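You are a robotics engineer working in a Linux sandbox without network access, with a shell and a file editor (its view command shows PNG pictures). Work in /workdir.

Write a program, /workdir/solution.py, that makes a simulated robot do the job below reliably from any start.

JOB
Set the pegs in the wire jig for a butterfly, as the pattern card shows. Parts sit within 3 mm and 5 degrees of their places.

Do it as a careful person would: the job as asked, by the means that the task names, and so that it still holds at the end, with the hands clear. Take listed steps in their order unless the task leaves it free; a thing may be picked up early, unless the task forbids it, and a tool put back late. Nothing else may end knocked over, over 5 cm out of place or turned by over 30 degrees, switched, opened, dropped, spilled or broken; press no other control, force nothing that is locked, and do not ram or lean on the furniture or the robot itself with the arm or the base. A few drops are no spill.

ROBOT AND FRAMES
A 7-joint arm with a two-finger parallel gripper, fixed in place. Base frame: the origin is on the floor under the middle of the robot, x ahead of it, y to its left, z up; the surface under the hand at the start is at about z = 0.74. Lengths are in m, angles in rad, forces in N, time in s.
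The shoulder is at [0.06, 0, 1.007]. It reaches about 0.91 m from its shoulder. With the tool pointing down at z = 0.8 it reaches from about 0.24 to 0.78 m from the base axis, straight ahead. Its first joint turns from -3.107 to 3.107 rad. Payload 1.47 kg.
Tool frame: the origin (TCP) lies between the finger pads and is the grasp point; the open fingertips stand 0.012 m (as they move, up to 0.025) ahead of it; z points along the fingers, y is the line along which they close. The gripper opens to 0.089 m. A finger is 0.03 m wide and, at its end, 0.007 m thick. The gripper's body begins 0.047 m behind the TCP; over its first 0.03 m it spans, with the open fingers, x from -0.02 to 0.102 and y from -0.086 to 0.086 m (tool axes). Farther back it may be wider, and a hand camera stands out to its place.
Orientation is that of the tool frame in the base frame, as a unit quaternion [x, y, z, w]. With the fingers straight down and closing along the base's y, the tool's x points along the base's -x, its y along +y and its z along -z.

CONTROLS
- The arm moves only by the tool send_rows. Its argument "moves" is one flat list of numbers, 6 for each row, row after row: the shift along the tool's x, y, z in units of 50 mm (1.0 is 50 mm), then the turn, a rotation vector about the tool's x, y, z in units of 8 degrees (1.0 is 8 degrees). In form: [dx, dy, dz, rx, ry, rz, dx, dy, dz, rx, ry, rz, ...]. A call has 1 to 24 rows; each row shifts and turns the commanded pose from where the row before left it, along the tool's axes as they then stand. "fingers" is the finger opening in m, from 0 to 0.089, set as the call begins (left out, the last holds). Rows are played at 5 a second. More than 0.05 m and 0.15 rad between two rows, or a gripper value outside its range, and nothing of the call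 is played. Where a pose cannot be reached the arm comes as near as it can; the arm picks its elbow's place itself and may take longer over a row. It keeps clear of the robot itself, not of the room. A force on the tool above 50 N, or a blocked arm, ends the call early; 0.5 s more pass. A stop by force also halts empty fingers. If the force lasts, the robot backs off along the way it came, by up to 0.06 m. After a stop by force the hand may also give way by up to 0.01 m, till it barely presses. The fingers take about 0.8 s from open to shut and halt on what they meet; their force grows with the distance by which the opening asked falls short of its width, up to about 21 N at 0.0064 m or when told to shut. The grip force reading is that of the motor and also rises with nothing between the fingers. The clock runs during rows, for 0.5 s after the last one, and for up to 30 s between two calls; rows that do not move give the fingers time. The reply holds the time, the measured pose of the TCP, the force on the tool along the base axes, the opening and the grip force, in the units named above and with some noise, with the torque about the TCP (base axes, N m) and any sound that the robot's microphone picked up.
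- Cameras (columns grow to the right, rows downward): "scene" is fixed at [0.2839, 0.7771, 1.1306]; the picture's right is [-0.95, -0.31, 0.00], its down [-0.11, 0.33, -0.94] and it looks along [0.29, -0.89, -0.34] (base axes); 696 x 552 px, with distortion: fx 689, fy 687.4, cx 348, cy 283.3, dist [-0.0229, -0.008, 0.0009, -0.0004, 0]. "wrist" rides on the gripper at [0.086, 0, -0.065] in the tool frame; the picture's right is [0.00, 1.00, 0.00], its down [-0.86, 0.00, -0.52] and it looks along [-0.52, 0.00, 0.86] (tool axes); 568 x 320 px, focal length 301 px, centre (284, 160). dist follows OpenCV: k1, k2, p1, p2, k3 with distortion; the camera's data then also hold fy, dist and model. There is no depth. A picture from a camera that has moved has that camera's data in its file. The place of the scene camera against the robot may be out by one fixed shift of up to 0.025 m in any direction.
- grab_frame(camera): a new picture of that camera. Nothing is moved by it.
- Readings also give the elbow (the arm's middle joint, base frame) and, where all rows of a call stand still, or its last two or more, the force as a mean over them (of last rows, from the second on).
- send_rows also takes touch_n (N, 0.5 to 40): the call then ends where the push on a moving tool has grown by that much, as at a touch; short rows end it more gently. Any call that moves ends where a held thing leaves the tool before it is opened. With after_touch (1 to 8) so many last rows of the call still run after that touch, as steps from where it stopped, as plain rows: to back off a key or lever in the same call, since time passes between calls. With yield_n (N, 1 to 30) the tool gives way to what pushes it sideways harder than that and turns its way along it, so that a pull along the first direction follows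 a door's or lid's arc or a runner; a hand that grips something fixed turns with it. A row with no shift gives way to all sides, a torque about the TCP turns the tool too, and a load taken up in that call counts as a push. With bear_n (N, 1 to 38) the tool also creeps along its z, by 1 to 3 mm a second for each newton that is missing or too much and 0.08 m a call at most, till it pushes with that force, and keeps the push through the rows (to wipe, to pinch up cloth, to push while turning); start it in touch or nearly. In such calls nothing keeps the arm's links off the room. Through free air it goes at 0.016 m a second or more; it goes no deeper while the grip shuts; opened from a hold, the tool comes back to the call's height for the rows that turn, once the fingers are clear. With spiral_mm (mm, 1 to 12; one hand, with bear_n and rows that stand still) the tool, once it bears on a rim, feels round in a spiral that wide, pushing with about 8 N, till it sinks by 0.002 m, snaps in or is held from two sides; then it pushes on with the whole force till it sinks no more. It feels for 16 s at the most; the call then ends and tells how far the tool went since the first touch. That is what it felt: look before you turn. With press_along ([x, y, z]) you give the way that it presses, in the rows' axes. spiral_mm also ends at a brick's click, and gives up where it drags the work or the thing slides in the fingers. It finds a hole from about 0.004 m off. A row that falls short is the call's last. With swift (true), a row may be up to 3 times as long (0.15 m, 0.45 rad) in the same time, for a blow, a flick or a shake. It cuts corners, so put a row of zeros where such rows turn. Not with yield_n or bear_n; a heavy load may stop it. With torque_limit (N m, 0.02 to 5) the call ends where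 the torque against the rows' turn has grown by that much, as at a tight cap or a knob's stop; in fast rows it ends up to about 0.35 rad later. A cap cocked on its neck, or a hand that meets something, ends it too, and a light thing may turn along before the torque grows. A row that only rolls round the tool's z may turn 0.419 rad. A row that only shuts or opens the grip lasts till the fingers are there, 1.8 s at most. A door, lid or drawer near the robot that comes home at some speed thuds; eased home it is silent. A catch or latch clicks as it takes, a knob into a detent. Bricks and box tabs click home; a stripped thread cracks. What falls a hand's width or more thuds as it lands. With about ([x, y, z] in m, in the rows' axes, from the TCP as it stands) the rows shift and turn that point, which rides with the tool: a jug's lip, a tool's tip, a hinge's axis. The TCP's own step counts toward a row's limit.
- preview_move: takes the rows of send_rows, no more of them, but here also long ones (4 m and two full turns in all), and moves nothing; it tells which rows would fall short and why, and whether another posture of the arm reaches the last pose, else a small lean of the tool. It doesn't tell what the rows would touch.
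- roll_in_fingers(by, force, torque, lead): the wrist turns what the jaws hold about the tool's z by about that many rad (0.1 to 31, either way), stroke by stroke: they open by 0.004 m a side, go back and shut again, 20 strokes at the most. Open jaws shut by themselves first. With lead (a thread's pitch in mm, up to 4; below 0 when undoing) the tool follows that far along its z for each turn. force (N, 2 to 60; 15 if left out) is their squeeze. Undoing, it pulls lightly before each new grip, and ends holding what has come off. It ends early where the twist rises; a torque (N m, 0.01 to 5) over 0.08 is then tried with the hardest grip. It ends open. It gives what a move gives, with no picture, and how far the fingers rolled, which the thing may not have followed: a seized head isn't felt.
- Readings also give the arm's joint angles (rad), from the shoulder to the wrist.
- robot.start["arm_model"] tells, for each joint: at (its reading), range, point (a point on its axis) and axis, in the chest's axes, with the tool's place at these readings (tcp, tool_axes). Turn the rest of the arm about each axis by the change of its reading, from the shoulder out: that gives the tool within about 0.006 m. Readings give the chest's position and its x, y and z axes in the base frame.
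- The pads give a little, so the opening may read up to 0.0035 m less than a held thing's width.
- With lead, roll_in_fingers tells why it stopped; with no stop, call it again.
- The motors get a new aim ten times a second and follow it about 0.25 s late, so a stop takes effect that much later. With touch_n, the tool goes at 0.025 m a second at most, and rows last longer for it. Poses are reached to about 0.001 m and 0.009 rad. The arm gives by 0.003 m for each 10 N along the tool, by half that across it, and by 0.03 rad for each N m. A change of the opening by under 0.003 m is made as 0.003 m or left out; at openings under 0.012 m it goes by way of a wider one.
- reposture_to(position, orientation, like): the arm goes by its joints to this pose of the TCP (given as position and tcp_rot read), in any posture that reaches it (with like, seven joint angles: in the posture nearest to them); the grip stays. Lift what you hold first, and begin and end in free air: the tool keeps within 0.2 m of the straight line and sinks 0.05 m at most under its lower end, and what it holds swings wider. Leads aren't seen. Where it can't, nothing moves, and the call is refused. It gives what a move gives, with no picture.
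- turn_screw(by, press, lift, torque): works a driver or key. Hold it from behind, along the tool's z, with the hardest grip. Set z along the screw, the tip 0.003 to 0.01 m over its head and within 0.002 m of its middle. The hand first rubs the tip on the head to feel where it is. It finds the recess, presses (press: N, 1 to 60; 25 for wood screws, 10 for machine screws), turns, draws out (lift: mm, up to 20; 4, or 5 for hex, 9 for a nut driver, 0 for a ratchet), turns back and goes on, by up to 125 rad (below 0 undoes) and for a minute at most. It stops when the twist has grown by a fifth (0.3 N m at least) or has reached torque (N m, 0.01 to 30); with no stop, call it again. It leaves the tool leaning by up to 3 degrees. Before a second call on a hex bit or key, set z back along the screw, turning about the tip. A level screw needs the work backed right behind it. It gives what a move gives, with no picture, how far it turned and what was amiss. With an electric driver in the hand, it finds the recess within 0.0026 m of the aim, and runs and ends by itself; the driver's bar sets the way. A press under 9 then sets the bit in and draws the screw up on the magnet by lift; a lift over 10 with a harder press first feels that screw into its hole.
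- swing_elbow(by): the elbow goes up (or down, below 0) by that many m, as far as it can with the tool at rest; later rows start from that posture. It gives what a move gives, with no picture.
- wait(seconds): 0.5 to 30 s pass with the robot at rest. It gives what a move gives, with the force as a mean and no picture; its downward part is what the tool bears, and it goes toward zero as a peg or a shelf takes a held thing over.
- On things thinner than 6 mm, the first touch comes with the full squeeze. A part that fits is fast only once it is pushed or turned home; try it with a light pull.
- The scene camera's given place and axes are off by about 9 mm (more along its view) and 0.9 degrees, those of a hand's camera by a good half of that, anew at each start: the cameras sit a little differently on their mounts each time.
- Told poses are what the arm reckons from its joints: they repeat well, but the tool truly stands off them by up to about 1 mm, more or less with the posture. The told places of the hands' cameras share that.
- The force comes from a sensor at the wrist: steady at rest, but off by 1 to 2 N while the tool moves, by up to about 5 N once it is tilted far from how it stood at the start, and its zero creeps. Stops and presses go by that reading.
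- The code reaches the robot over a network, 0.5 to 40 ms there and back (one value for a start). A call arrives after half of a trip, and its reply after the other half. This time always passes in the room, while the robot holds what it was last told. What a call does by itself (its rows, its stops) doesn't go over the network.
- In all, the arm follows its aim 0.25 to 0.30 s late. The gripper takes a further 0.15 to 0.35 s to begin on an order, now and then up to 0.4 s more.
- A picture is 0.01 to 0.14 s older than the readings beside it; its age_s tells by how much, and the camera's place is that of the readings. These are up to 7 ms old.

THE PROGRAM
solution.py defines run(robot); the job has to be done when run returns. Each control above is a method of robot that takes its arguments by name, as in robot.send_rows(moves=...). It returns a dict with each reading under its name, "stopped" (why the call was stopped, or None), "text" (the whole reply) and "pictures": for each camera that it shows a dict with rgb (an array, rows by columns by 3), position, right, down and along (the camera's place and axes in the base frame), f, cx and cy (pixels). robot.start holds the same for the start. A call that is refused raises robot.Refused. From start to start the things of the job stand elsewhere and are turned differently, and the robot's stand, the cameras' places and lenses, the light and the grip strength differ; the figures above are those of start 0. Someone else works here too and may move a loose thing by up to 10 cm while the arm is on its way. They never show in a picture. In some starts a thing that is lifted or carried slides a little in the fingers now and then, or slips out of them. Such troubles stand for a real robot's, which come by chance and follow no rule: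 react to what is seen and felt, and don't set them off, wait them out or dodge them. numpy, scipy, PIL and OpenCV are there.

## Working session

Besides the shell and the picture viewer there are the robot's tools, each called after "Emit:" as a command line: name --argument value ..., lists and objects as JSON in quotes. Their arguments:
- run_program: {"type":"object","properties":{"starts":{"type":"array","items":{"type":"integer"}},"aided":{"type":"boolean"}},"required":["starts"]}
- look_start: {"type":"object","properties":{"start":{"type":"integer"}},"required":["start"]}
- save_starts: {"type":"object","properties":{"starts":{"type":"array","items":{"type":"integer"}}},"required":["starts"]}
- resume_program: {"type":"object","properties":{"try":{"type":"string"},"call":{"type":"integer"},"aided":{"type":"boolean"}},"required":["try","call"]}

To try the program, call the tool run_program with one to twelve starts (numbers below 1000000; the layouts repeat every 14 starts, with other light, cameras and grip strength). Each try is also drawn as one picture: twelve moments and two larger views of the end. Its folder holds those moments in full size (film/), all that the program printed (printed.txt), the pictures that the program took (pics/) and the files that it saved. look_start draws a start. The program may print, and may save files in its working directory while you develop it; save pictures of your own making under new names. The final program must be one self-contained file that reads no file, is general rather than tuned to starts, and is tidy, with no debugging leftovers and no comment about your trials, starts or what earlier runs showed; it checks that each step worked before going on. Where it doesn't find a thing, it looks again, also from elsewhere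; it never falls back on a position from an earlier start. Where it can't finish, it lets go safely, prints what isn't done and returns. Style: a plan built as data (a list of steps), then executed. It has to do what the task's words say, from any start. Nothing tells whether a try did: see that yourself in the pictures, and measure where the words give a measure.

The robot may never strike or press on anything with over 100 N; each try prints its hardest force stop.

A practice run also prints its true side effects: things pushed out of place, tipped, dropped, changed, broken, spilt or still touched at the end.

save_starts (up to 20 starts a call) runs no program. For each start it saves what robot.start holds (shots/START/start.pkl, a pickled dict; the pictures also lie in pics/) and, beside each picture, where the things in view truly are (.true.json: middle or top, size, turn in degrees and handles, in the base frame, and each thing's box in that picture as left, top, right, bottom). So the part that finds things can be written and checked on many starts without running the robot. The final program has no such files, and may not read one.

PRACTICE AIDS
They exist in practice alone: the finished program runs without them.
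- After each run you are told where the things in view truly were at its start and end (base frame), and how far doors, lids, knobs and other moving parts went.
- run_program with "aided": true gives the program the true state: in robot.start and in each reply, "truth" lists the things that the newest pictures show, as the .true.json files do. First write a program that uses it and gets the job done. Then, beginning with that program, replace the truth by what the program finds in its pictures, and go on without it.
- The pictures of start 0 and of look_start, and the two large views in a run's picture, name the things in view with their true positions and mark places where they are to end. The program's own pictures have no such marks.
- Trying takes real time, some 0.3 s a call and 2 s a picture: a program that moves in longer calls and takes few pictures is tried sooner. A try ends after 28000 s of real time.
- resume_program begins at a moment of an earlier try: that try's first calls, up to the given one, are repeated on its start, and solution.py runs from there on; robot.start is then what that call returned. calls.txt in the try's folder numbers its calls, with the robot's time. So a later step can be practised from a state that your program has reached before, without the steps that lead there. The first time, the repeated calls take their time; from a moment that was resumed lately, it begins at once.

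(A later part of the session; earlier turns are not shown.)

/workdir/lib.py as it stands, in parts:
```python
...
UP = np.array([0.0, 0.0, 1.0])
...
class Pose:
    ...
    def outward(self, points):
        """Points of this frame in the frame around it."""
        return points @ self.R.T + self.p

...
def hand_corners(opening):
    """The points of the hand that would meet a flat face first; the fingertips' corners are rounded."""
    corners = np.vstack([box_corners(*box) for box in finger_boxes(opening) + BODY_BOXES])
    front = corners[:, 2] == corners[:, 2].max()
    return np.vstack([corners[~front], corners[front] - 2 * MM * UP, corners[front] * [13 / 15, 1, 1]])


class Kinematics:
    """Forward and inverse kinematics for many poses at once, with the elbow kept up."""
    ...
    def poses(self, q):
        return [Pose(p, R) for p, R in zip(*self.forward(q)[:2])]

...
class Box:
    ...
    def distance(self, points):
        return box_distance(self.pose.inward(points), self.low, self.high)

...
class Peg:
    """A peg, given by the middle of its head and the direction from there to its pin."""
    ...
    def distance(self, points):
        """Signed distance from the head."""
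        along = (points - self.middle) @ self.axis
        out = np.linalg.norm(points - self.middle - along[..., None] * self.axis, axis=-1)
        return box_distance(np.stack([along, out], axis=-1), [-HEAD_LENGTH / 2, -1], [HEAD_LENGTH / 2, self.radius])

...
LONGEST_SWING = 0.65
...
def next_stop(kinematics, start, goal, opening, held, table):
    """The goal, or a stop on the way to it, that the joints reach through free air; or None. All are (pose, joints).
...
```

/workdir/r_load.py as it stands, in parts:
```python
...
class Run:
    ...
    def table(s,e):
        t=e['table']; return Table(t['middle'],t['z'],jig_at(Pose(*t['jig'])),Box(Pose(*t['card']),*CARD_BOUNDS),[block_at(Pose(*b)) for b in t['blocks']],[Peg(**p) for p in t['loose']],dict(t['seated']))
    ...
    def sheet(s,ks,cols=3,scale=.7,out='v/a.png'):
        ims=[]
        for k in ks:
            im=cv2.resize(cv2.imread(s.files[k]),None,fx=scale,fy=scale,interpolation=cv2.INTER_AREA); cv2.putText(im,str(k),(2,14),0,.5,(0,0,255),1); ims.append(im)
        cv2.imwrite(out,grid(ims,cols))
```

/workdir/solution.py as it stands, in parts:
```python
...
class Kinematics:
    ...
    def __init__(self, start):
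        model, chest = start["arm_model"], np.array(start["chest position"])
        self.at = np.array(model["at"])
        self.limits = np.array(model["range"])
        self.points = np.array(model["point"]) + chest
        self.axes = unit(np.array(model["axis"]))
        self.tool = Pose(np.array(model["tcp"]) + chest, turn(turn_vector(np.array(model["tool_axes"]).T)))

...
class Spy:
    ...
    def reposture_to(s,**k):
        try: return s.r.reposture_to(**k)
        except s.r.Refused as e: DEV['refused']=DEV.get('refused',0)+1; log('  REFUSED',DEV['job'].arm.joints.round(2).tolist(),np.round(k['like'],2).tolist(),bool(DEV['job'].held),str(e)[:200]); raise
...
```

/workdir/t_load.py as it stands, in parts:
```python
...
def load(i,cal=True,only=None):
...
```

```bash
cd /workdir && cat x_dev.py build.py lg.sh ed.py t_kn.py
```

```text
# ---- development instrumentation
import pickle,traceback
np.set_printoptions(suppress=True,linewidth=200,precision=1)
LOG=open('log.txt','w'); DEV=dict(shots=[],truth=[],t0=time.time(),job=None,events=[])
def log(*a):
    j=DEV['job']; print('%4.0f %4.0f #%d'%(time.time()-DEV['t0'],j.arm.reply['time'] if j else 0,len(DEV['shots'])-1),*a,file=LOG,flush=True)
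def tru(peg):
    c=peg.middle+5*MM*peg.axis; T=[t for t in DEV['truth'] if t['name']==peg.colour+' jig peg']
    if not T: return ''
    t=min(T,key=lambda t:np.linalg.norm(c-t['centre'])); return 'err %s tilt %.0f/%d'%((c-t['centre'])*1000,peg.tilt/DEG,t['tilt'])
def ps(p): return '%s %s t%.0f'%(p.colour,(p.middle*1000).round(),p.tilt/DEG)
def hs(h): return 'x%.1f y%.1f z%.1f g%.1f'%(*(h.middle*1000),np.arctan2(h.axis[0],h.axis[2])/DEG)
def _picture(self):
    time.sleep(0.3); r=self.robot.grab_frame(camera='wrist'); p=r['pictures']['wrist']; DEV['truth']=r.get('truth',[])
    DEV['shots'].append(dict(pic=dict(p,rgb=None),w=self.opening,q=self.joints,truth=DEV['truth'],held=DEV['job'].held and vars(DEV['job'].held).copy(),who=[f.name for f in traceback.extract_stack()[-6:-1]]))
    v=View(p,self.opening,self.calibration); v.index=len(DEV['shots'])-1; return v
Arm.picture=_picture
def wrapf(owner,name,after):
    f=getattr(owner,name) if owner else globals()[name]
    def g(*a,**k):
        r=f(*a,**k); after(r,*a); return r
    if owner: setattr(owner,name,g)
    else: globals()[name]=g
def _init(r,self,robot): DEV['job']=self
wrapf(Job,'__init__',_init)
def plain(t): return dict(middle=t.middle,z=t.z,jig=(t.jig.pose.p,t.jig.pose.R),card=(t.card.pose.p,t.card.pose.R),blocks=[(b.pose.p,b.pose.R) for b in t.blocks],loose=[vars(p).copy() for p in t.loose],seated=dict(t.seated))
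def event(kind,**k): DEV['events'].append(dict(kind=kind,shot=len(DEV['shots'])-1,table=plain(DEV['job'].table),**k))
def _bear(r,j):
    c=j.arm.calibration; T=[t for t in DEV['truth'] if t['name']=='wire jig']
    log('cal',c.correction.p*1000,turn_vector(c.correction.R)/DEG,'cast',c.cast*100,'jig',j.table.jig.pose.p*1000,T and T[0]['centre'])
wrapf(Job,'get_bearings',_bear)
def _survey(r,j,o): event('survey'); log('survey seated',len(j.table.seated),'blocks',len(j.table.blocks),'loose',len(j.table.loose),' '.join('%s%d'%(p.colour[:3],p.tilt/DEG) for p in j.table.loose))
wrapf(Job,'survey',_survey)
_inspect=Job.inspect
def inspect(j,r):
    p=copy.copy(r); _inspect(j,r); event('inspect',peg=vars(p).copy()); log('inspect',ps(r),'moved',(r.middle-p.middle)*1000,tru(r),'s%.2f'%DEV.get('score',0))
Job.inspect=inspect
wrapf(None,'plan_clearing',lambda c,*a: log('  CLEARING',c and ps(c[0])))
wrapf(None,'plan_step',lambda c,*a: log('  plan',c and 'c%.1f %s -> %s lean %.0f>%.0f'%(c.cost,hs(c.held),ps(c.goal),np.arccos(min(1,-c.pick.R[2,2]))/DEG,np.arccos(min(1,-c.place.R[2,2]))/DEG)))
wrapf(Job,'pick',lambda r,j,*a: log('  picked',hs(j.held),'w',j.arm.opening))
def _fh(r,h,v): event('held',held=vars(h).copy()); log('  held',hs(r),'s%.2f'%agreement(r,[v.seen_from(v.tool)],beside_fingers),tru(r.carried(v.tool)),'| before',tru(h.carried(v.tool)))
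wrapf(None,'fit_held',_fh)
def _low(r,j,g,*a): log('  lowered',(j.held.carried(j.arm.pose).tip-g.tip)*1000,j.arm.force,bool(j.arm.reply['stopped']))
wrapf(Job,'lower',_low)
_press=Arm.press
def press(a,n,**k):
    p=a.pose.p; _press(a,n,**k); log('  SPIRAL' if k else '  press',(a.pose.p-p)*1000,str(a.reply['stopped'])[:50])
Arm.press=press
wrapf(None,'fit_resting',lambda r,*a: DEV.__setitem__('score',r[1]))
_mv=Arm.move
def move(a,g,*r,**k):
    s=_mv(a,g,*r,**k)
    if s and 'touch_n' not in k: log('  STOPPED',s[:110])
    return s
Arm.move=move
wrapf(Job,'insert',lambda r,j,h,c: log('  done',h,tru(j.table.seat(h,j.pattern[h]))))
def _ti(self,m): Exception.__init__(self,m); log('TROUBLE',m); DEV['job'].table.card and event('trouble',text=m)
Trouble.__init__=_ti
_run=run
class Spy:
    def __init__(s,r): s.r=r
    def __getattr__(s,n): return getattr(s.r,n)
    def reposture_to(s,**k):
        try: return s.r.reposture_to(**k)
        except s.r.Refused as e: DEV['refused']=DEV.get('refused',0)+1; log('  REFUSED',DEV['job'].arm.joints.round(2).tolist(),np.round(k['like'],2).tolist(),bool(DEV['job'].held),str(e)[:200]); raise
def run(robot):
    try: _run(Spy(robot))
    finally:
        j=DEV['job']; c=j.arm.calibration; log('end',len(j.table.seated),'refused',DEV.get('refused',0))
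        pickle.dump(dict(shots=DEV['shots'],events=DEV['events'],mount=(c.mount.p,c.mount.R),corr=(c.correction.p,c.correction.R),cast=c.cast,start={k:v for k,v in robot.start.items() if k!='pictures'}),open('data.pkl','wb'))
import glob,sys
src='\n\n'.join(open(f).read().rstrip('\n')+'\n' for f in sorted(glob.glob('/workdir/src/[a-z]_*.py')))
open('/workdir/lib.py','w').write(src)
if len(sys.argv)>1:
    extra=open(sys.argv[2]).read() if len(sys.argv)>2 else ''
    open('/workdir/solution.py','w').write(src+('\n\n'+extra if extra else ''))
#!/bin/bash
# short digest of runs: lg.sh 012
for d in runs/$1*; do echo "== $d  spirals $(grep -c SPIRAL $d/log.txt) presses $(grep -c ' press' $d/log.txt) picks $(grep -c picked $d/log.txt)"; grep -E "cal|survey|TROUBLE|STOPPED| end |None$" $d/log.txt | grep -v " press" | cut -c1-${2:-150}; done
def sub(f,a,b,n=1):
    s=open(f).read(); assert s.count(a)>=1,(f,a); assert n==0 or s.count(a)==n,(f,a,s.count(a)); open(f,'w').write(s.replace(a,b))
def cut(f,a,b,new):
    s=open(f).read(); i=s.index(a); k=s.index(b,i) if b else len(s); open(f,'w').write(s[:i]+new+s[k:])
A,B,C,D,E,F,G=['/workdir/src/'+n+'.py' for n in 'a_base b_view c_things d_find e_arm f_plan g_job'.split()]; X='/workdir/x_dev.py'
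import pickle,glob,sys,numpy as np
np.set_printoptions(suppress=True,precision=2,linewidth=200)
# unexplained displacements of resting pegs: last seen at A (shot i), later missing while another of that colour turns up at B
for d in sorted(glob.glob('runs/0[12]*/data.pkl')):
    D=pickle.load(open(d,'rb'))
    if 'events' not in D or 'q' not in D['shots'][0] or not any(s['truth'] for s in D['shots']): continue
    S=D['shots']; seen=[]
    first=min([e['shot'] for e in D['events'] if e['kind']=='survey']+[999])
    for k,s in enumerate(S):
        for t in s['truth']:
            if 'jig peg' not in t['name'] or t['centre'][2]>.785: continue
            c=np.array(t['centre']); m=[x for x in seen if x[0]==t['name'] and np.linalg.norm(x[1]-c)<.004]
            if m: m[0][2]=k; m[0][1]=c; continue
            seen.append([t['name'],c,k,t['tilt']])
            if k>first and abs(c[2]-.761)>.0005 and c[0]>0:
                spots=[e for e in D['events'] if e['kind']=='inspect' and np.linalg.norm((e['peg']['middle']-c)[:2])<.012 and 0<=e['shot']-k<=3 and any(S[j]['held'] for j in range(max(0,k-3),k))]
                if spots: continue
                old=min([x for x in seen[:-1] if x[0]==t['name'] and x[2]<k],key=lambda x:np.linalg.norm(x[1]-c)+.002*(k-x[2]),default=None)
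                if old: print(d[5:-9],'#%d-%d'%(old[2],k),t['name'][:4],old[1],'t%d'%old[3],'->',((c-old[1])*1000).round()[:2],'t%d'%t['tilt'],s['who'][-1],S[k-1]['q'][4:],s['q'][4:])
```

```bash
cd /workdir && python3 build.py x x_dev.py && python3 -c "import ast;ast.parse(open('solution.py').read())" && echo ok
```

```text
ok
```

Emit:
run_program --starts '[105,160,161,162,163,164]' --aided true

```text
start 105: the program ran to its end; ended at 1027 s after 745 calls; force stops 0; side effects: none; picture: runs/032_start105/film.png
truly, at the start (base frame, m): wire jig middle [0.658, -0.02, 0.748], turned -90.0 degrees; yellow jig peg middle [0.666, 0.24, 0.763], turned -90.0 degrees; yellow jig peg middle [0.707, -0.178, 0.754], turned 83.0 degrees; blue jig peg middle [0.666, -0.34, 0.763], turned -90.0 degrees; blue jig peg middle [0.758, 0.32, 0.755], turned -5.0 degrees; red jig peg middle [0.608, 0.315, 0.763], turned -90.0 degrees; red jig peg middle [0.711, -0.401, 0.755], turned -99.0 degrees; red jig peg middle [0.562, 0.215, 0.755], turned -70.0 degrees; red jig peg middle [0.715, -0.311, 0.755], turned 171.0 degrees; black jig peg middle [0.605, 0.36, 0.745], turned 172.0 degrees; black jig peg middle [0.564, -0.284, 0.755], turned 13.0 degrees; black jig peg middle [0.576, 0.337, 0.755], turned -5.0 degrees; black jig peg middle [0.563, -0.235, 0.755], turned 141.0 degrees; black jig peg middle [0.709, 0.269, 0.755], turned -4.0 degrees; black jig peg middle [0.712, -0.254, 0.755], turned -170.0 degrees; dark peg block middle [0.638, -0.28, 0.749], turned -90.0 degrees
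truly, at the end (base frame, m): wire jig middle [0.658, -0.02, 0.748], turned -90.0 degrees; yellow jig peg middle [0.68, 0.046, 0.761], turned -108.0 degrees; yellow jig peg middle [0.68, -0.086, 0.761], turned 51.0 degrees; blue jig peg middle [0.614, 0.024, 0.761], turned -66.0 degrees; blue jig peg middle [0.614, -0.064, 0.761], turned 28.0 degrees; red jig peg middle [0.592, -0.02, 0.761], turned -108.0 degrees; red jig peg middle [0.636, -0.108, 0.761], turned 137.0 degrees; red jig peg middle [0.636, 0.068, 0.761], turned -105.0 degrees; red jig peg middle [0.68, -0.02, 0.761], turned 165.0 degrees; black jig peg middle [0.724, -0.108, 0.761], turned 84.0 degrees; black jig peg middle [0.724, -0.042, 0.761], turned 23.0 degrees; black jig peg middle [0.724, 0.068, 0.761], turned -54.0 degrees; black jig peg middle [0.658, 0.002, 0.761], turned -169.0 degrees; black jig peg middle [0.724, 0.002, 0.761], turned -35.0 degrees; black jig peg middle [0.658, -0.042, 0.761], turned -166.0 degrees; pale peg block middle [0.637, 0.24, 0.749], turned -90.0 degrees
Looking again: the red peg has moved.
All pegs stand in the jig as the card shows.

start 160: the program ran to its end; ended at 1037 s after 754 calls; force stops 0; side effects: none; picture: runs/032_start160/film.png
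truly, at the start (base frame, m): wire jig middle [0.658, -0.02, 0.748], turned -90.0 degrees; yellow jig peg middle [0.666, 0.24, 0.763], turned -90.0 degrees; yellow jig peg middle [0.567, -0.389, 0.755], turned -169.0 degrees; blue jig peg middle [0.566, -0.283, 0.755], turned -36.0 degrees; blue jig peg middle [0.712, 0.2, 0.755], turned -73.0 degrees; red jig peg middle [0.638, 0.125, 0.748], turned 173.0 degrees; red jig peg middle [0.693, -0.158, 0.755], turned 30.0 degrees; red jig peg middle [0.713, 0.29, 0.755], turned 44.0 degrees; red jig peg middle [0.567, -0.228, 0.748], turned 92.0 degrees; black jig peg middle [0.565, 0.227, 0.755], turned 166.0 degrees; black jig peg middle [0.708, -0.229, 0.745], turned -87.0 degrees; black jig peg middle [0.69, 0.355, 0.745], turned -2.0 degrees; black jig peg middle [0.568, -0.324, 0.755], turned 75.0 degrees; black jig peg middle [0.714, 0.337, 0.755], turned 167.0 degrees; black jig peg middle [0.578, -0.162, 0.755], turned -84.0 degrees; dark peg block middle [0.638, -0.28, 0.749], turned -90.0 degrees
truly, at the end (base frame, m): wire jig middle [0.658, -0.02, 0.748], turned -90.0 degrees; yellow jig peg middle [0.68, -0.086, 0.761], turned -145.0 degrees; yellow jig peg middle [0.68, 0.046, 0.761], turned -101.0 degrees; blue jig peg middle [0.614, 0.024, 0.761], turned 19.0 degrees; blue jig peg middle [0.614, -0.064, 0.761], turned -89.0 degrees; red jig peg middle [0.592, -0.02, 0.761], turned 118.0 degrees; red jig peg middle [0.68, -0.02, 0.761], turned 40.0 degrees; red jig peg middle [0.636, 0.069, 0.761], turned 11.0 degrees; red jig peg middle [0.636, -0.107, 0.761], turned -74.0 degrees; black jig peg middle [0.658, -0.042, 0.761], turned -174.0 degrees; black jig peg middle [0.724, 0.068, 0.761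], turned 31.0 degrees; black jig peg middle [0.724, -0.108, 0.761], turned -70.0 degrees; black jig peg middle [0.724, 0.002, 0.761], turned 115.0 degrees; black jig peg middle [0.724, -0.041, 0.761], turned 118.0 degrees; black jig peg middle [0.658, 0.002, 0.761], turned -51.0 degrees; pattern card middle [0.901, -0.004, 0.873], turned -81.0 degrees
Looking again: the yellow peg isn't rightly between the fingers.
All pegs stand in the jig as the card shows.

start 161: the program ran to its end; ended at 880 s after 644 calls; force stops 0; side effects: none; picture: runs/032_start161/film.png
truly, at the start (base frame, m): wire jig middle [0.658, -0.02, 0.748], turned -90.0 degrees; yellow jig peg middle [0.666, 0.24, 0.763], turned -90.0 degrees; yellow jig peg middle [0.707, -0.178, 0.754], turned 83.0 degrees; blue jig peg middle [0.666, -0.34, 0.763], turned -90.0 degrees; blue jig peg middle [0.758, 0.32, 0.755], turned -5.0 degrees; red jig peg middle [0.608, 0.315, 0.763], turned -90.0 degrees; red jig peg middle [0.711, -0.401, 0.755], turned -99.0 degrees; red jig peg middle [0.562, 0.215, 0.755], turned -70.0 degrees; red jig peg middle [0.715, -0.311, 0.755], turned 171.0 degrees; black jig peg middle [0.605, 0.36, 0.745], turned 172.0 degrees; black jig peg middle [0.564, -0.284, 0.755], turned 13.0 degrees; black jig peg middle [0.576, 0.337, 0.755], turned -5.0 degrees; black jig peg middle [0.563, -0.235, 0.755], turned 141.0 degrees; black jig peg middle [0.709, 0.269, 0.755], turned -4.0 degrees; black jig peg middle [0.712, -0.254, 0.755], turned -170.0 degrees
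truly, at the end (base frame, m): wire jig middle [0.658, -0.02, 0.748], turned -90.0 degrees; yellow jig peg middle [0.68, 0.046, 0.761], turned -120.0 degrees; yellow jig peg middle [0.68, -0.085, 0.761], turned 66.0 degrees; blue jig peg middle [0.614, 0.025, 0.761], turned -6.0 degrees; blue jig peg middle [0.614, -0.064, 0.761], turned 28.0 degrees; red jig peg middle [0.636, 0.068, 0.761], turned -137.0 degrees; red jig peg middle [0.592, -0.019, 0.761], turned -108.0 degrees; red jig peg middle [0.636, -0.107, 0.761], turned -112.0 degrees; red jig peg middle [0.68, -0.02, 0.761], turned 171.0 degrees; black jig peg middle [0.724, -0.108, 0.761], turned 88.0 degrees; black jig peg middle [0.724, -0.042, 0.761], turned 14.0 degrees; black jig peg middle [0.658, 0.002, 0.761], turned -37.0 degrees; black jig peg middle [0.724, 0.069, 0.761], turned 139.0 degrees; black jig peg middle [0.658, -0.041, 0.761], turned -13.0 degrees; black jig peg middle [0.724, 0.002, 0.761], turned -137.0 degrees; pale peg block middle [0.638, 0.24, 0.749], turned -90.0 degrees
All pegs stand in the jig as the card shows.

start 162: the program ran to its end; ended at 827 s after 585 calls; force stops 0; side effects: none; picture: runs/032_start162/film.png
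truly, at the start (base frame, m): wire jig middle [0.708, 0.03, 0.748], turned -90.0 degrees; yellow jig peg middle [0.668, 0.177, 0.755], turned -151.0 degrees; yellow jig peg middle [0.617, -0.352, 0.755], turned 112.0 degrees; blue jig peg middle [0.613, -0.169, 0.755], turned -28.0 degrees; blue jig peg middle [0.713, 0.44, 0.755], turned 124.0 degrees; red jig peg middle [0.761, 0.176, 0.755], turned -32.0 degrees; red jig peg middle [0.612, -0.265, 0.755], turned 107.0 degrees; red jig peg middle [0.616, 0.224, 0.755], turned -92.0 degrees; red jig peg middle [0.618, -0.297, 0.755], turned 89.0 degrees; black jig peg middle [0.614, 0.406, 0.755], turned 152.0 degrees; black jig peg middle [0.746, -0.35, 0.755], turned 32.0 degrees; black jig peg middle [0.726, 0.18, 0.755], turned 173.0 degrees; black jig peg middle [0.664, -0.351, 0.755], turned -103.0 degrees; black jig peg middle [0.764, 0.22, 0.755], turned -17.0 degrees; black jig peg middle [0.724, -0.111, 0.755], turned 86.0 degrees; pale peg block middle [0.688, 0.29, 0.749], turned -90.0 degrees
truly, at the end (base frame, m): wire jig middle [0.708, 0.03, 0.748], turned -90.0 degrees; yellow jig peg middle [0.73, 0.096, 0.761], turned -161.0 degrees; yellow jig peg middle [0.73, -0.035, 0.761], turned 170.0 degrees; blue jig peg middle [0.664, 0.074, 0.761], turned 13.0 degrees; blue jig peg middle [0.664, -0.014, 0.761], turned 177.0 degrees; red jig peg middle [0.642, 0.031, 0.761], turned -73.0 degrees; red jig peg middle [0.686, -0.057, 0.761], turned 134.0 degrees; red jig peg middle [0.686, 0.119, 0.761], turned -117.0 degrees; red jig peg middle [0.73, 0.031, 0.761], turned 124.0 degrees; black jig peg middle [0.708, 0.008, 0.761], turned 149.0 degrees; black jig peg middle [0.774, 0.119, 0.761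], turned 95.0 degrees; black jig peg middle [0.774, -0.058, 0.761], turned -176.0 degrees; black jig peg middle [0.774, 0.008, 0.761], turned -64.0 degrees; black jig peg middle [0.774, 0.052, 0.761], turned -34.0 degrees; black jig peg middle [0.708, 0.053, 0.761], turned 113.0 degrees; pale peg block middle [0.688, 0.29, 0.749], turned -90.0 degrees
All pegs stand in the jig as the card shows.

start 163: the program ran to its end; ended at 764 s after 542 calls; force stops 0; side effects: none; picture: runs/032_start163/film.png
truly, at the start (base frame, m): wire jig middle [0.658, -0.02, 0.748], turned -90.0 degrees; yellow jig peg middle [0.652, 0.118, 0.754], turned -20.0 degrees; yellow jig peg middle [0.705, -0.23, 0.755], turned -138.0 degrees; blue jig peg middle [0.714, -0.305, 0.752], turned -65.0 degrees; blue jig peg middle [0.709, 0.353, 0.755], turned -146.0 degrees; red jig peg middle [0.608, 0.315, 0.763], turned -90.0 degrees; red jig peg middle [0.562, -0.226, 0.755], turned 99.0 degrees; red jig peg middle [0.714, 0.133, 0.755], turned -157.0 degrees; red jig peg middle [0.612, -0.392, 0.755], turned -123.0 degrees; black jig peg middle [0.565, 0.337, 0.755], turned -41.0 degrees; black jig peg middle [0.71, -0.374, 0.755], turned -24.0 degrees; black jig peg middle [0.562, 0.143, 0.755], turned -116.0 degrees; black jig peg middle [0.696, -0.162, 0.755], turned 146.0 degrees; black jig peg middle [0.563, 0.26, 0.755], turned -7.0 degrees; black jig peg middle [0.66, -0.159, 0.755], turned -74.0 degrees
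truly, at the end (base frame, m): wire jig middle [0.658, -0.02, 0.748], turned -90.0 degrees; yellow jig peg middle [0.68, 0.046, 0.761], turned -31.0 degrees; yellow jig peg middle [0.68, -0.086, 0.761], turned -160.0 degrees; blue jig peg middle [0.614, -0.064, 0.761], turned -26.0 degrees; blue jig peg middle [0.614, 0.024, 0.761], turned -142.0 degrees; red jig peg middle [0.592, -0.02, 0.761], turned -146.0 degrees; red jig peg middle [0.636, -0.108, 0.761], turned 118.0 degrees; red jig peg middle [0.636, 0.069, 0.761], turned -171.0 degrees; red jig peg middle [0.68, -0.02, 0.761], turned -34.0 degrees; black jig peg middle [0.724, 0.002, 0.761], turned -103.0 degrees; black jig peg middle [0.724, -0.108, 0.761], turned 17.0 degrees; black jig peg middle [0.724, -0.041, 0.761], turned -169.0 degrees; black jig peg middle [0.658, 0.002, 0.761], turned 145.0 degrees; black jig peg middle [0.724, 0.068, 0.761], turned 12.0 degrees; black jig peg middle [0.658, -0.042, 0.761], turned -72.0 degrees; pattern card middle [0.897, 0.036, 0.873], turned -95.0 degrees
All pegs stand in the jig as the card shows.

start 164: the program ran to its end; ended at 821 s after 592 calls; force stops 0; side effects: none; picture: runs/032_start164/film.png
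truly, at the start (base frame, m): wire jig middle [0.608, 0.13, 0.748], turned -90.0 degrees; yellow jig peg middle [0.616, 0.39, 0.763], turned -90.0 degrees; yellow jig peg middle [0.512, -0.169, 0.754], turned 17.0 degrees; blue jig peg middle [0.661, -0.018, 0.755], turned 112.0 degrees; blue jig peg middle [0.597, 0.508, 0.755], turned -10.0 degrees; red jig peg middle [0.513, 0.373, 0.755], turned 3.0 degrees; red jig peg middle [0.664, -0.133, 0.755], turned 6.0 degrees; red jig peg middle [0.512, 0.441, 0.755], turned -65.0 degrees; red jig peg middle [0.574, -0.003, 0.748], turned 123.0 degrees; black jig peg middle [0.639, 0.271, 0.755], turned -43.0 degrees; black jig peg middle [0.512, -0.227, 0.755], turned 23.0 degrees; black jig peg middle [0.511, 0.501, 0.755], turned 111.0 degrees; black jig peg middle [0.662, -0.243, 0.755], turned -109.0 degrees; black jig peg middle [0.637, 0.509, 0.755], turned -19.0 degrees; black jig peg middle [0.526, -0.033, 0.755], turned -41.0 degrees; dark peg block middle [0.588, -0.13, 0.749], turned -90.0 degrees
truly, at the end (base frame, m): wire jig middle [0.608, 0.13, 0.748], turned -90.0 degrees; yellow jig peg middle [0.63, 0.197, 0.761], turned -126.0 degrees; yellow jig peg middle [0.63, 0.064, 0.761], turned -4.0 degrees; blue jig peg middle [0.564, 0.174, 0.761], turned 123.0 degrees; blue jig peg middle [0.564, 0.086, 0.761], turned 5.0 degrees; red jig peg middle [0.542, 0.131, 0.761], turned 19.0 degrees; red jig peg middle [0.586, 0.043, 0.761], turned 37.0 degrees; red jig peg middle [0.586, 0.219, 0.761], turned -93.0 degrees; red jig peg middle [0.63, 0.131, 0.761], turned -153.0 degrees; black jig peg middle [0.608, 0.152, 0.761], turned -40.0 degrees; black jig peg middle [0.674, 0.218, 0.761], turned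 70.0 degrees; black jig peg middle [0.674, 0.043, 0.761], turned 28.0 degrees; black jig peg middle [0.674, 0.109, 0.761], turned -64.0 degrees; black jig peg middle [0.674, 0.152, 0.761], turned -20.0 degrees; black jig peg middle [0.608, 0.109, 0.761], turned 5.0 degrees; pattern card middle [0.85, 0.139, 0.873], turned -84.0 degrees
All pegs stand in the jig as the card shows.
```

```bash
cd /workdir && ./lg.sh 032 170; grep -c REFUSED runs/032*/log.txt; grep REFUSED runs/032*/log.txt | cut -c1-330 | head -12; sed -i "s#runs/0\[12\]\*/data.pkl#runs/'+(sys.argv[1] if len(sys.argv)>1 else '0[123]')+'*/data.pkl#" t_kn.py; python3 t_kn.py 032
```

```text
== runs/032_start105  spirals 4 presses 6 picks 16
  30   43 #9 cal [ 1.7 -1.8 -8.7] [-0.2  0.1  0.1] cast [ 4.7  1.8 -6.5] jig [657.2 -20.2 755.5] [0.658, -0.02, 0.748]
 115  133 #23 survey seated 0 blocks 2 loose 14 yel34 yel0 blu0 blu179 red0 red0 red0 red0 bla0 bla0 bla0 bla90 bla0 bla0
 272  385 #51 TROUBLE the red peg has moved
 337  480 #65 survey seated 5 blocks 2 loose 9 yel33 yel0 blu0 blu179 red0 red0 red89 bla90 bla0
 687 1026 #122 survey seated 14 blocks 2 loose 0 
 687 1026 #122 end 14 refused 0
== runs/032_start160  spirals 5 presses 6 picks 18
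  30   44 #9 cal [-0.1  3.9 -1.9] [0.1 0.6 0.1] cast [ 8.9 -0.6 -8.3] jig [658.8 -19.9 754.9] [0.658, -0.02, 0.748]
 138  131 #23 survey seated 0 blocks 2 loose 14 yel0 yel0 blu0 blu0 red0 red90 red90 red0 bla90 bla0 bla90 bla0 bla0 bla0
 267  342 #46 TROUBLE the yellow peg isn't rightly between the fingers
 269  345 #46   STOPPED stopped in row 1: the held thing left the tool; the commanded pose is now the measured one
 336  432 #60 survey seated 4 blocks 2 loose 10 yel0 blu0 blu0 red89 red0 bla89 bla0 bla90 bla0 bla0
 726 1037 #126 survey seated 14 blocks 2 loose 0 
 726 1037 #126 end 14 refused 0
== runs/032_start161  spirals 1 presses 7 picks 16
  30   44 #9 cal [ 0.2 -0.5 -0.7] [-0.6 -0.2 -0.2] cast [ 6.   0.5 -6.5] jig [659.  -19.7 756.3] [0.658, -0.02, 0.748]
 120  131 #23 survey seated 0 blocks 2 loose 14 yel30 yel0 blu0 blu179 red0 red0 red0 red0 bla0 bla0 bla0 bla89 bla0 bla0
 593  880 #105 survey seated 14 blocks 2 loose 0 
 593  880 #105 end 14 refused 0
== runs/032_start162  spirals 1 presses 10 picks 15
  26   35 #9 cal [ 2.  -2.5  8.2] [ 0.1  0.  -0.1] cast [ 4.9  0.3 -5.2] jig [707.2  31.3 755.1] [0.708, 0.03, 0.748]
 134  127 #23 survey seated 0 blocks 2 loose 14 yel34 yel0 blu0 blu179 red0 red0 red0 red0 bla0 bla0 bla0 bla0 bla0 bla0
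 576  827 #101 survey seated 14 blocks 2 loose 0 
 576  827 #101 end 14 refused 0
== runs/032_start163  spirals 6 presses 9 picks 14
  31   44 #9 cal [-1.2 -3.7  0.7] [ 0.2 -0.  -0.3] cast [ 3.1  1.8 -4.8] jig [658.3 -21.8 755.3] [0.658, -0.02, 0.748]
 142  133 #23 survey seated 0 blocks 2 loose 14 yel29 yel37 blu41 blu0 red0 red0 red0 red0 bla0 bla0 bla0 bla0 bla0 bla0
 559  764 #97 survey seated 14 blocks 2 loose 0 
 559  764 #97 end 14 refused 0
== runs/032_start164  spirals 3 presses 9 picks 15
  32   46 #9 cal [3.2 3.2 0.3] [-0.   0.1  0.4] cast [-2.  -0.6  2.6] jig [608.1 130.5 755.5] [0.608, 0.13, 0.748]
 135  133 #23 survey seated 0 blocks 2 loose 14 yel27 yel0 blu0 blu0 red89 red0 red0 red0 bla0 bla0 bla0 bla0 bla0 bla0
 579  821 #101 survey seated 14 blocks 2 loose 0 
 579  821 #101 end 14 refused 0
runs/032_start105/log.txt:0
runs/032_start160/log.txt:0
runs/032_start161/log.txt:0
runs/032_start162/log.txt:0
runs/032_start163/log.txt:0
runs/032_start164/log.txt:0
032_start105 #49-50 red  [ 0.71 -0.4   0.76] t0 -> [ 50. -80.] t90 look [-1.5  -0.79  0.9 ] [-1.24  1.1   2.08]
```

View /workdir/runs/032_start105/film.png

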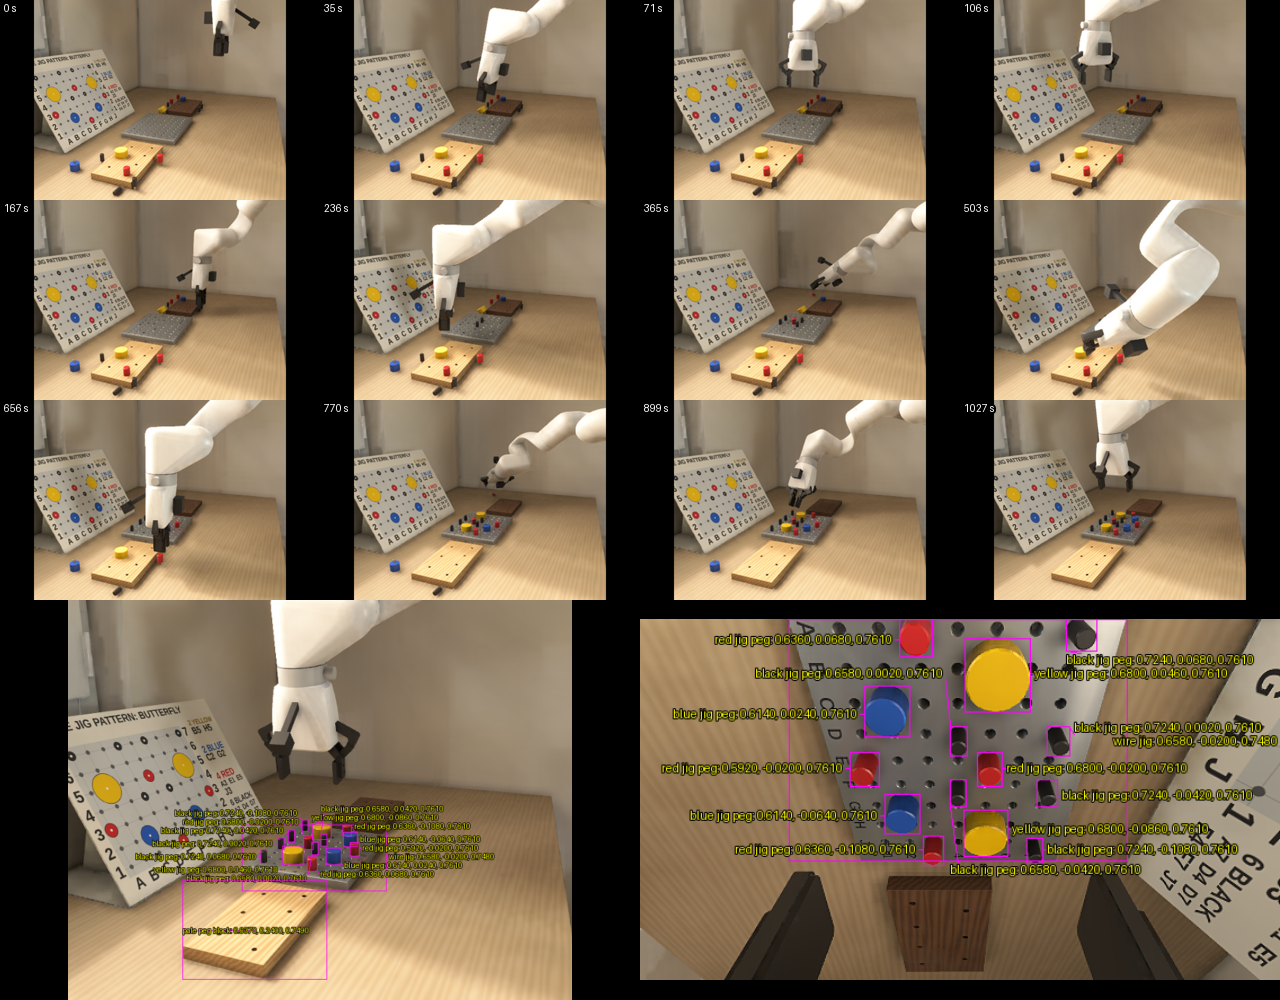

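```bash
cd /workdir && sed -n '/#4[5-9] /p;/#5[0-2] /p' runs/032_start105/log.txt | cut -c1-200; head -3 runs/032_start105/calls.txt | cut -c1-250; awk '$0 ~ / 3[5-8][0-9]\.[0-9]/' runs/032_start105/calls.txt | cut -c1-260 | head -50; cat r_load.py
```

```text
 238  331 #45 inspect black [ 563. -284.  759.] t0 moved [ 0.1 -0.1 -0.9] err [-0.7 -0.3 -1.4] tilt 0/0 s0.75
 239  331 #45   plan c0.6 x4.0 y0.0 z22.4 g0.0 -> black [723. -42. 768.] t0 lean 0>0
 244  342 #46   picked x3.9 y0.0 z22.0 g0.0 w 0.0107
 247  344 #47   held x3.9 y-0.1 z22.0 g0.0 s0.64 err [-1.5 -1.  -1.3] tilt 0/0 | before err [-1.5 -1.1 -1.3] tilt 0/0
 251  350 #47   lowered [-0.1 -0.2 -1.3] [-0.3 -0.4  0.3] True
 255  358 #48   done F7 err [-0.8 -0.3 -0.5] tilt 0/0
 263  370 #50 inspect red [ 710. -401.  760.] t0 moved [ 0.7 -0.1 -0.4] err [-50.8  79.9   6.5] tilt 0/90 s0.49
 265  370 #50   plan c1.0 x4.0 y0.0 z21.5 g15.0 -> red [591. -20. 768.] t0 lean 15>15
 272  385 #51 TROUBLE the red peg has moved
1 1.2 s send_rows
2 2.7 s reposture_to
3 4.1 s reposture_to
260 350.1 s send_rows
261 351.6 s send_rows
262 353.2 s send_rows
263 354.7 s send_rows
264 357.6 s send_rows
265 357.9 s grab_frame
266 359.7 s reposture_to
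267 361.1 s reposture_to
268 363.3 s reposture_to
269 363.6 s grab_frame
270 365.3 s reposture_to
271 366.5 s reposture_to
272 367.8 s reposture_to
273 369.9 s reposture_to
274 370.2 s grab_frame
275 374.7 s reposture_to
276 376.9 s reposture_to
277 378.3 s reposture_to
278 379.7 s reposture_to
279 381.1 s reposture_to
280 382.6 s reposture_to
281 384.0 s reposture_to
282 385.4 s reposture_to
283 385.7 s grab_frame
284 386.7 s wait
285 387.7 s wait
286 389.3 s send_rows
from t_load import *
from t_show import crop
class Run:
    def __init__(s,name):
        s.dir=glob.glob(f'runs/{name}')[0]; s.d=pickle.load(open(s.dir+'/data.pkl','rb')); s.files=sorted(glob.glob(s.dir+'/pics/*_wrist.png'),key=lambda f:int(os.path.basename(f).split('_')[0]))[1:]
        s.C=Calibration(Pose(*s.d['mount']),Pose(*s.d['corr']),s.d['cast']); s.events=s.d['events']; s.shots=s.d['shots']
        assert len(s.files)==len(s.shots),(len(s.files),len(s.shots))
    def view(s,k):
        sh=s.shots[k]; im=cv2.imread(s.files[k])[:,:,::-1]; g=float(os.environ.get('GAIN',1))
        if g!=1: im=np.clip(im*g+np.random.default_rng(k).normal(0,2.0,im.shape),0,255).astype(np.uint8)
        return View(dict(sh['pic'],rgb=im),sh['w'],s.C)
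    def table(s,e):
        t=e['table']; return Table(t['middle'],t['z'],jig_at(Pose(*t['jig'])),Box(Pose(*t['card']),*CARD_BOUNDS),[block_at(Pose(*b)) for b in t['blocks']],[Peg(**p) for p in t['loose']],dict(t['seated']))
    def ev(s,kind): return [e for e in s.events if e['kind']==kind]
    def true(s,k,peg):
        c=peg.middle+5*MM*peg.axis; T=[t for t in s.shots[k]['truth'] if t['name']==peg.colour+' jig peg']
        return min(T,key=lambda t:np.linalg.norm(c-t['centre'])) if T else None
    def sheet(s,ks,cols=3,scale=.7,out='v/a.png'):
        ims=[]
        for k in ks:
            im=cv2.resize(cv2.imread(s.files[k]),None,fx=scale,fy=scale,interpolation=cv2.INTER_AREA); cv2.putText(im,str(k),(2,14),0,.5,(0,0,255),1); ims.append(im)
        cv2.imwrite(out,grid(ims,cols))
```

```bash
cd /workdir && cat > t_q.py <<'E'
from r_load import *
r=Run('032_start105')
for k in (48,49,50,51):
    s=r.shots[k]; print(k,np.round(s['q'],2),[ (t['name'][:4],t['centre'],t['tilt']) for t in s['truth'] if 'peg' in t['name'] and t['centre'][1]<-.15])
st=dict(r.d['start']); K=Kinematics(st)
q0,q1=r.shots[49]['q'],r.shots[50]['q']
for P in K.poses(np.linspace(q0,q1,13)):
    c=P.outward(hand_corners(.089)); i=c[:,2].argmin(); print((P.p*1000).round(),(c[i]*1000).round(), np.degrees(np.arccos(-P.R[2,2])).round())
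r.sheet([49,50,51],3,.8)
E
python3 t_q.py; ls runs/032_start105/ runs/032_start105/film
```

```text
48 [-0.07  0.8   0.01  1.28 -0.01  1.06 -0.32] [('yell', [0.707, -0.178, 0.754], 34), ('blue', [0.666, -0.34, 0.763], 0), ('red ', [0.711, -0.401, 0.755], 0)]
49 [-0.92  1.07 -0.03  1.32 -1.5  -0.79  0.9 ] [('yell', [0.707, -0.178, 0.754], 34), ('blue', [0.666, -0.34, 0.763], 0), ('red ', [0.711, -0.401, 0.755], 0), ('dark', [0.638, -0.28, 0.749], 0)]
50 [-0.22  1.02 -0.    1.2  -1.24  1.1   2.08] [('yell', [0.707, -0.178, 0.754], 34), ('blue', [0.666, -0.34, 0.763], 0), ('red ', [0.761, -0.481, 0.748], 90), ('dark', [0.638, -0.28, 0.749], 0)]
51 [-0.67  1.08  0.27  0.92 -0.36  0.92 -2.78] [('yell', [0.707, -0.178, 0.754], 34), ('blue', [0.666, -0.34, 0.763], 0), ('red ', [0.761, -0.481, 0.748], 90), ('dark', [0.638, -0.28, 0.749], 0)]
[ 635. -401.  818.] [ 636. -452.  800.] 60.0
[ 660. -403.  803.] [ 654. -454.  784.] 56.0
[ 681. -404.  791.] [ 668. -454.  772.] 52.0
[ 699. -405.  782.] [ 679. -452.  763.] 50.0
[ 713. -405.  775.] [ 736. -358.  757.] 48.0
[ 723. -403.  771.] [ 752. -360.  752.] 47.0
[ 731. -399.  770.] [ 764. -361.  750.] 47.0
[ 735. -393.  771.] [ 773. -360.  751.] 48.0
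[ 736. -385.  776.] [ 778. -358.  755.] 49.0
[ 733. -375.  783.] [ 779. -354.  761.] 51.0
[ 728. -362.  792.] [ 776. -349.  771.] 54.0
[ 719. -346.  803.] [ 770. -340.  783.] 57.0
[ 708. -327.  817.] [ 759. -329.  799.] 60.0
runs/032_start105/:
calls.txt
data.pkl
film
film.png
log.txt
pics
printed.txt
solution.py

runs/032_start105/film:
00_0s.png
01_35s.png
02_71s.png
03_106s.png
04_167s.png
05_236s.png
06_365s.png
07_503s.png
08_656s.png
09_770s.png
10_899s.png
11_1027s.png
```

View /workdir/v/a.png

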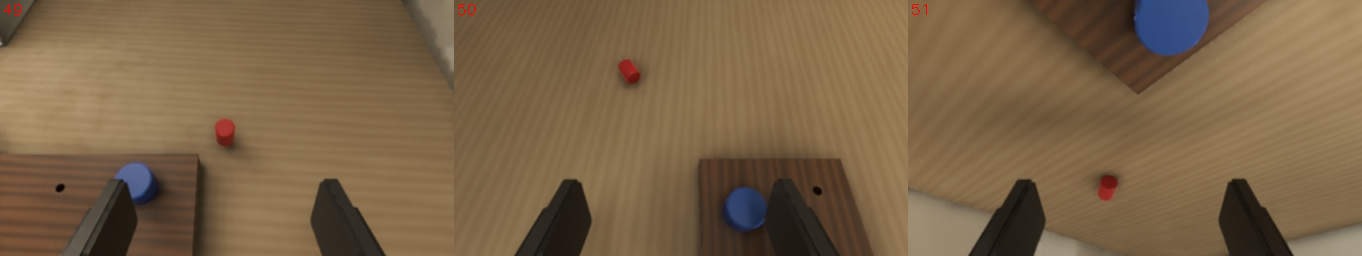

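```bash
cd /workdir && cat > t_q.py <<'E'
from r_load import *
r=Run('032_start105')
K=Kinematics(r.d['start'])
e=[e for e in r.events if e['shot']==50][0]; T=r.table(e)
q0,q1=r.shots[49]['q'],r.shots[50]['q']
start=K.poses(q0[None])[0],q0; goal=K.poses(q1[None])[0],q1
red=Peg('red',np.array([.711,-.401,.76]),-UP)
while True:
    stop=next_stop(K,start,goal,.089,None,T)
    L=max(np.abs(stop[1]-start[1]).max()/LONGEST_SWING,np.linalg.norm(stop[0].p-start[0].p)/.25)
    print('stop',stop[1].round(2),'pieces',int(L)+1)
    for P in K.poses(np.linspace(start[1],stop[1],9)):
        c=P.outward(hand_corners(.089)); i=c[:,2].argmin(); print('  ',(P.p*1000).round(),(c[i]*1000).round(), 'clear %.0f'%(1000*red.distance(c).min()))
    if stop is goal: break
    start=stop
E
python3 t_q.py; grep -n "red \[ 71[01]. -40" runs/032_start161/log.txt | cut -c1-200
```

```text
stop [-0.57  0.94 -0.02  1.26 -1.37  0.16  1.49] pieces 2
   [ 635. -401.  818.] [ 636. -452.  800.] clear 82
   [ 655. -404.  816.] [ 652. -456.  797.] clear 62
   [ 674. -407.  815.] [ 665. -458.  796.] clear 46
   [ 691. -410.  816.] [ 704. -360.  798.] clear 38
   [ 706. -412.  819.] [ 724. -364.  800.] clear 39
   [ 719. -413.  824.] [ 742. -367.  805.] clear 47
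   [ 731. -413.  831.] [ 757. -369.  812.] clear 59
   [ 740. -412.  839.] [ 771. -371.  820.] clear 64
   [ 747. -410.  849.] [ 783. -372.  830.] clear 69
stop [-0.22  1.02 -0.    1.2  -1.24  1.1   2.08] pieces 2
   [ 747. -410.  849.] [ 783. -372.  830.] clear 69
   [ 749. -404.  840.] [ 788. -370.  821.] clear 57
   [ 749. -397.  832.] [ 791. -367.  813.] clear 46
   [ 747. -388.  826.] [ 792. -363.  807.] clear 39
   [ 743. -379.  821.] [ 790. -359.  802.] clear 34
   [ 736. -368.  818.] [ 785. -353.  798.] clear 35
   [ 728. -356.  816.] [ 779. -346.  797.] clear 45
   [ 719. -342.  816.] [ 770. -338.  797.] clear 62
   [ 708. -327.  817.] [ 759. -329.  799.] clear 78
```

View /workdir/runs/032_start105/film/06_365s.png

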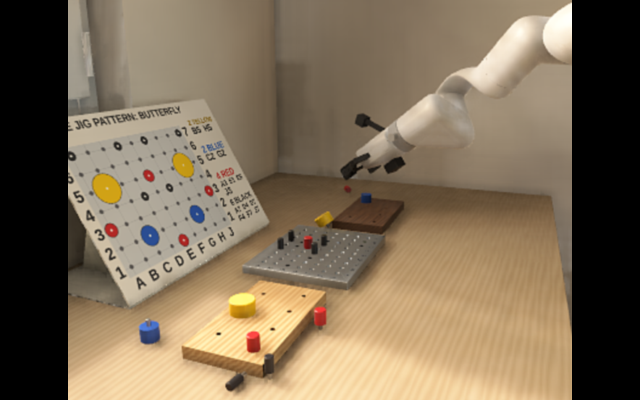

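```bash
cd /workdir && grep -n "inspect red" runs/032_start161/log.txt | cut -c1-160; cat > /tmp/x.py <<'E'
np.set_printoptions(suppress=True,precision=3,linewidth=200)
def run(robot):
    def red():
        r=robot.grab_frame(camera='scene'); return [(t['centre'],t['tilt']) for t in r['truth'] if t['name'].startswith('red') and t['centre'][1]<-.35]
    import pickle
    st=pickle.load(open('/workdir/runs/032_start105/data.pkl','rb'))
    K=Kinematics(st['start']); q0,q1=st['shots'][49]['q'],st['shots'][50]['q']
    mid=(q0+q1)/2+np.array([0,-.1,0,0,0,0,0])
    print(red())
    for q in ((q0+mid)/2,mid,(mid+q1)/2,q1):
        P=K.poses(q[None])[0]
        r=robot.reposture_to(position=P.p.tolist(),like=q.tolist(),orientation=Rotation.from_matrix(P.R).as_quat().tolist())
        print(r['time'],np.array(r['joint angles'])-q,red(),r['text'][:100].replace('\n',' '))
E
python3 - <<'E'
import pickle,numpy as np
st=pickle.load(open('/workdir/runs/032_start105/data.pkl','rb'))
s=open('/tmp/x.py').read()
s=s.replace("    import pickle\n    st=pickle.load(open('/workdir/runs/032_start105/data.pkl','rb'))\n","    st=dict(start=%r,shots={49:dict(q=np.array(%r)),50:dict(q=np.array(%r))})\n"%({k:st['start'][k] for k in ('arm_model','chest position')},st['shots'][49]['q'].tolist(),st['shots'][50]['q'].tolist()))
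open('/tmp/x.py','w').write(s)
E
python3 build.py x /tmp/x.py; tail -12 solution.py | cut -c1-200
```

```text
43: 303  432 #55 inspect red [ 716. -311.  761.] t0 moved [-0.5  0.  -0.2] err [ 0.6 -0.3  0.8] tilt 0/0 s0.97
58: 362  521 #65 inspect red [ 712. -401.  760.] t0 moved [-0.5 -0.2 -0.6] err [0.6 0.4 0.4] tilt 0/0 s0.97
64: 388  561 #70 inspect red [609. 316. 768.] t0 moved [ 0.2 -0.  -0.7] err [0.8 0.7 0.2] tilt 0/0 s0.91
71: 412  600 #75 inspect red [564. 216. 760.] t1 moved [ 0.3 -0.3  0.8] err [2.3 0.6 0.5] tilt 1/0 s0.96
np.set_printoptions(suppress=True,precision=3,linewidth=200)
def run(robot):
    def red():
        r=robot.grab_frame(camera='scene'); return [(t['centre'],t['tilt']) for t in r['truth'] if t['name'].startswith('red') and t['centre'][1]<-.35]
    st=dict(start={'arm_model': {'at': [-1.64043, -0.84666, 1.08717, 2.08619, 0.72588, 1.54758, 2.38011], 'range': [[-3.05433, 3.05433], [-2.02458, 2.05949], [-3.05433, 3.05433], [-0.05236, 3.15905], 
    K=Kinematics(st['start']); q0,q1=st['shots'][49]['q'],st['shots'][50]['q']
    mid=(q0+q1)/2+np.array([0,-.1,0,0,0,0,0])
    print(red())
    for q in ((q0+mid)/2,mid,(mid+q1)/2,q1):
        P=K.poses(q[None])[0]
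        r=robot.reposture_to(position=P.p.tolist(),like=q.tolist(),orientation=Rotation.from_matrix(P.R).as_quat().tolist())
        print(r['time'],np.array(r['joint angles'])-q,red(),r['text'][:100].replace('\n',' '))
```

Emit:
resume_program --try "032_start105" --call 269 --aided true

```text
start 105: the program ran to its end; ended at 370 s after 9 calls; force stops 0; side effects: none; picture: runs/033_start105/film.png
truly, at the start (base frame, m): wire jig middle [0.658, -0.02, 0.748], turned -90.0 degrees; yellow jig peg middle [0.666, 0.24, 0.763], turned -90.0 degrees; yellow jig peg middle [0.707, -0.178, 0.754], turned 83.0 degrees; blue jig peg middle [0.666, -0.34, 0.763], turned -90.0 degrees; blue jig peg middle [0.758, 0.32, 0.755], turned -5.0 degrees; red jig peg middle [0.608, 0.315, 0.763], turned -90.0 degrees; red jig peg middle [0.711, -0.401, 0.755], turned -99.0 degrees; red jig peg middle [0.562, 0.215, 0.755], turned -70.0 degrees; red jig peg middle [0.715, -0.311, 0.755], turned 171.0 degrees; black jig peg middle [0.605, 0.36, 0.745], turned 172.0 degrees; black jig peg middle [0.564, -0.284, 0.755], turned 13.0 degrees; black jig peg middle [0.576, 0.337, 0.755], turned -5.0 degrees; black jig peg middle [0.563, -0.235, 0.755], turned 141.0 degrees; black jig peg middle [0.709, 0.269, 0.755], turned -4.0 degrees; black jig peg middle [0.712, -0.254, 0.755], turned -170.0 degrees; dark peg block middle [0.638, -0.28, 0.749], turned -90.0 degrees
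truly, at the end (base frame, m): wire jig middle [0.658, -0.02, 0.748], turned -90.0 degrees; yellow jig peg middle [0.666, 0.24, 0.763], turned -90.0 degrees; yellow jig peg middle [0.707, -0.178, 0.754], turned 83.0 degrees; blue jig peg middle [0.666, -0.34, 0.763], turned -90.0 degrees; blue jig peg middle [0.758, 0.32, 0.755], turned -5.0 degrees; red jig peg middle [0.608, 0.315, 0.763], turned -90.0 degrees; red jig peg middle [0.761, -0.481, 0.748], turned -147.0 degrees; red jig peg middle [0.562, 0.215, 0.755], turned -70.0 degrees; red jig peg middle [0.68, -0.02, 0.761], turned 165.0 degrees; black jig peg middle [0.605, 0.36, 0.745], turned 172.0 degrees; black jig peg middle [0.724, -0.042, 0.761], turned 23.0 degrees; black jig peg middle [0.576, 0.337, 0.755], turned -5.0 degrees; black jig peg middle [0.658, 0.002, 0.761], turned -169.0 degrees; black jig peg middle [0.724, 0.002, 0.761], turned -35.0 degrees; black jig peg middle [0.658, -0.042, 0.761], turned -166.0 degrees; dark peg block middle [0.638, -0.28, 0.749], turned -90.0 degrees
[([0.711, -0.401, 0.755], 0)]
365.8 [-0.049 -0.003  0.081  0.02   0.016  0.041 -0.073] [([0.761, -0.481, 0.748], 90)] time: 365.8 position: [0.7063, -0.4131, 0.8192] tcp_rot: [0.882, -0.164, 0.433, 0.085] wrist_force: 
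367.0 [ 0.017 -0.    -0.034  0.004  0.034 -0.024 -0.014] [([0.761, -0.481, 0.748], 90)] time: 367.0 position: [0.7466, -0.411, 0.849] tcp_rot: [0.832, -0.335, 0.407, 0.171] wrist_force: [-
368.3 [ 0.025 -0.001 -0.043  0.005  0.031 -0.022 -0.007] [([0.761, -0.481, 0.748], 90)] time: 368.3 position: [0.7421, -0.3792, 0.821] tcp_rot: [0.746, -0.493, 0.365, 0.257] wrist_force: [
369.6 [-0.003 -0.004  0.002  0.003 -0.003 -0.007  0.   ] [([0.761, -0.481, 0.748], 90)] time: 369.6 position: [0.7084, -0.3281, 0.8174] tcp_rot: [0.614, -0.611, 0.353, 0.353] wrist_force:
```

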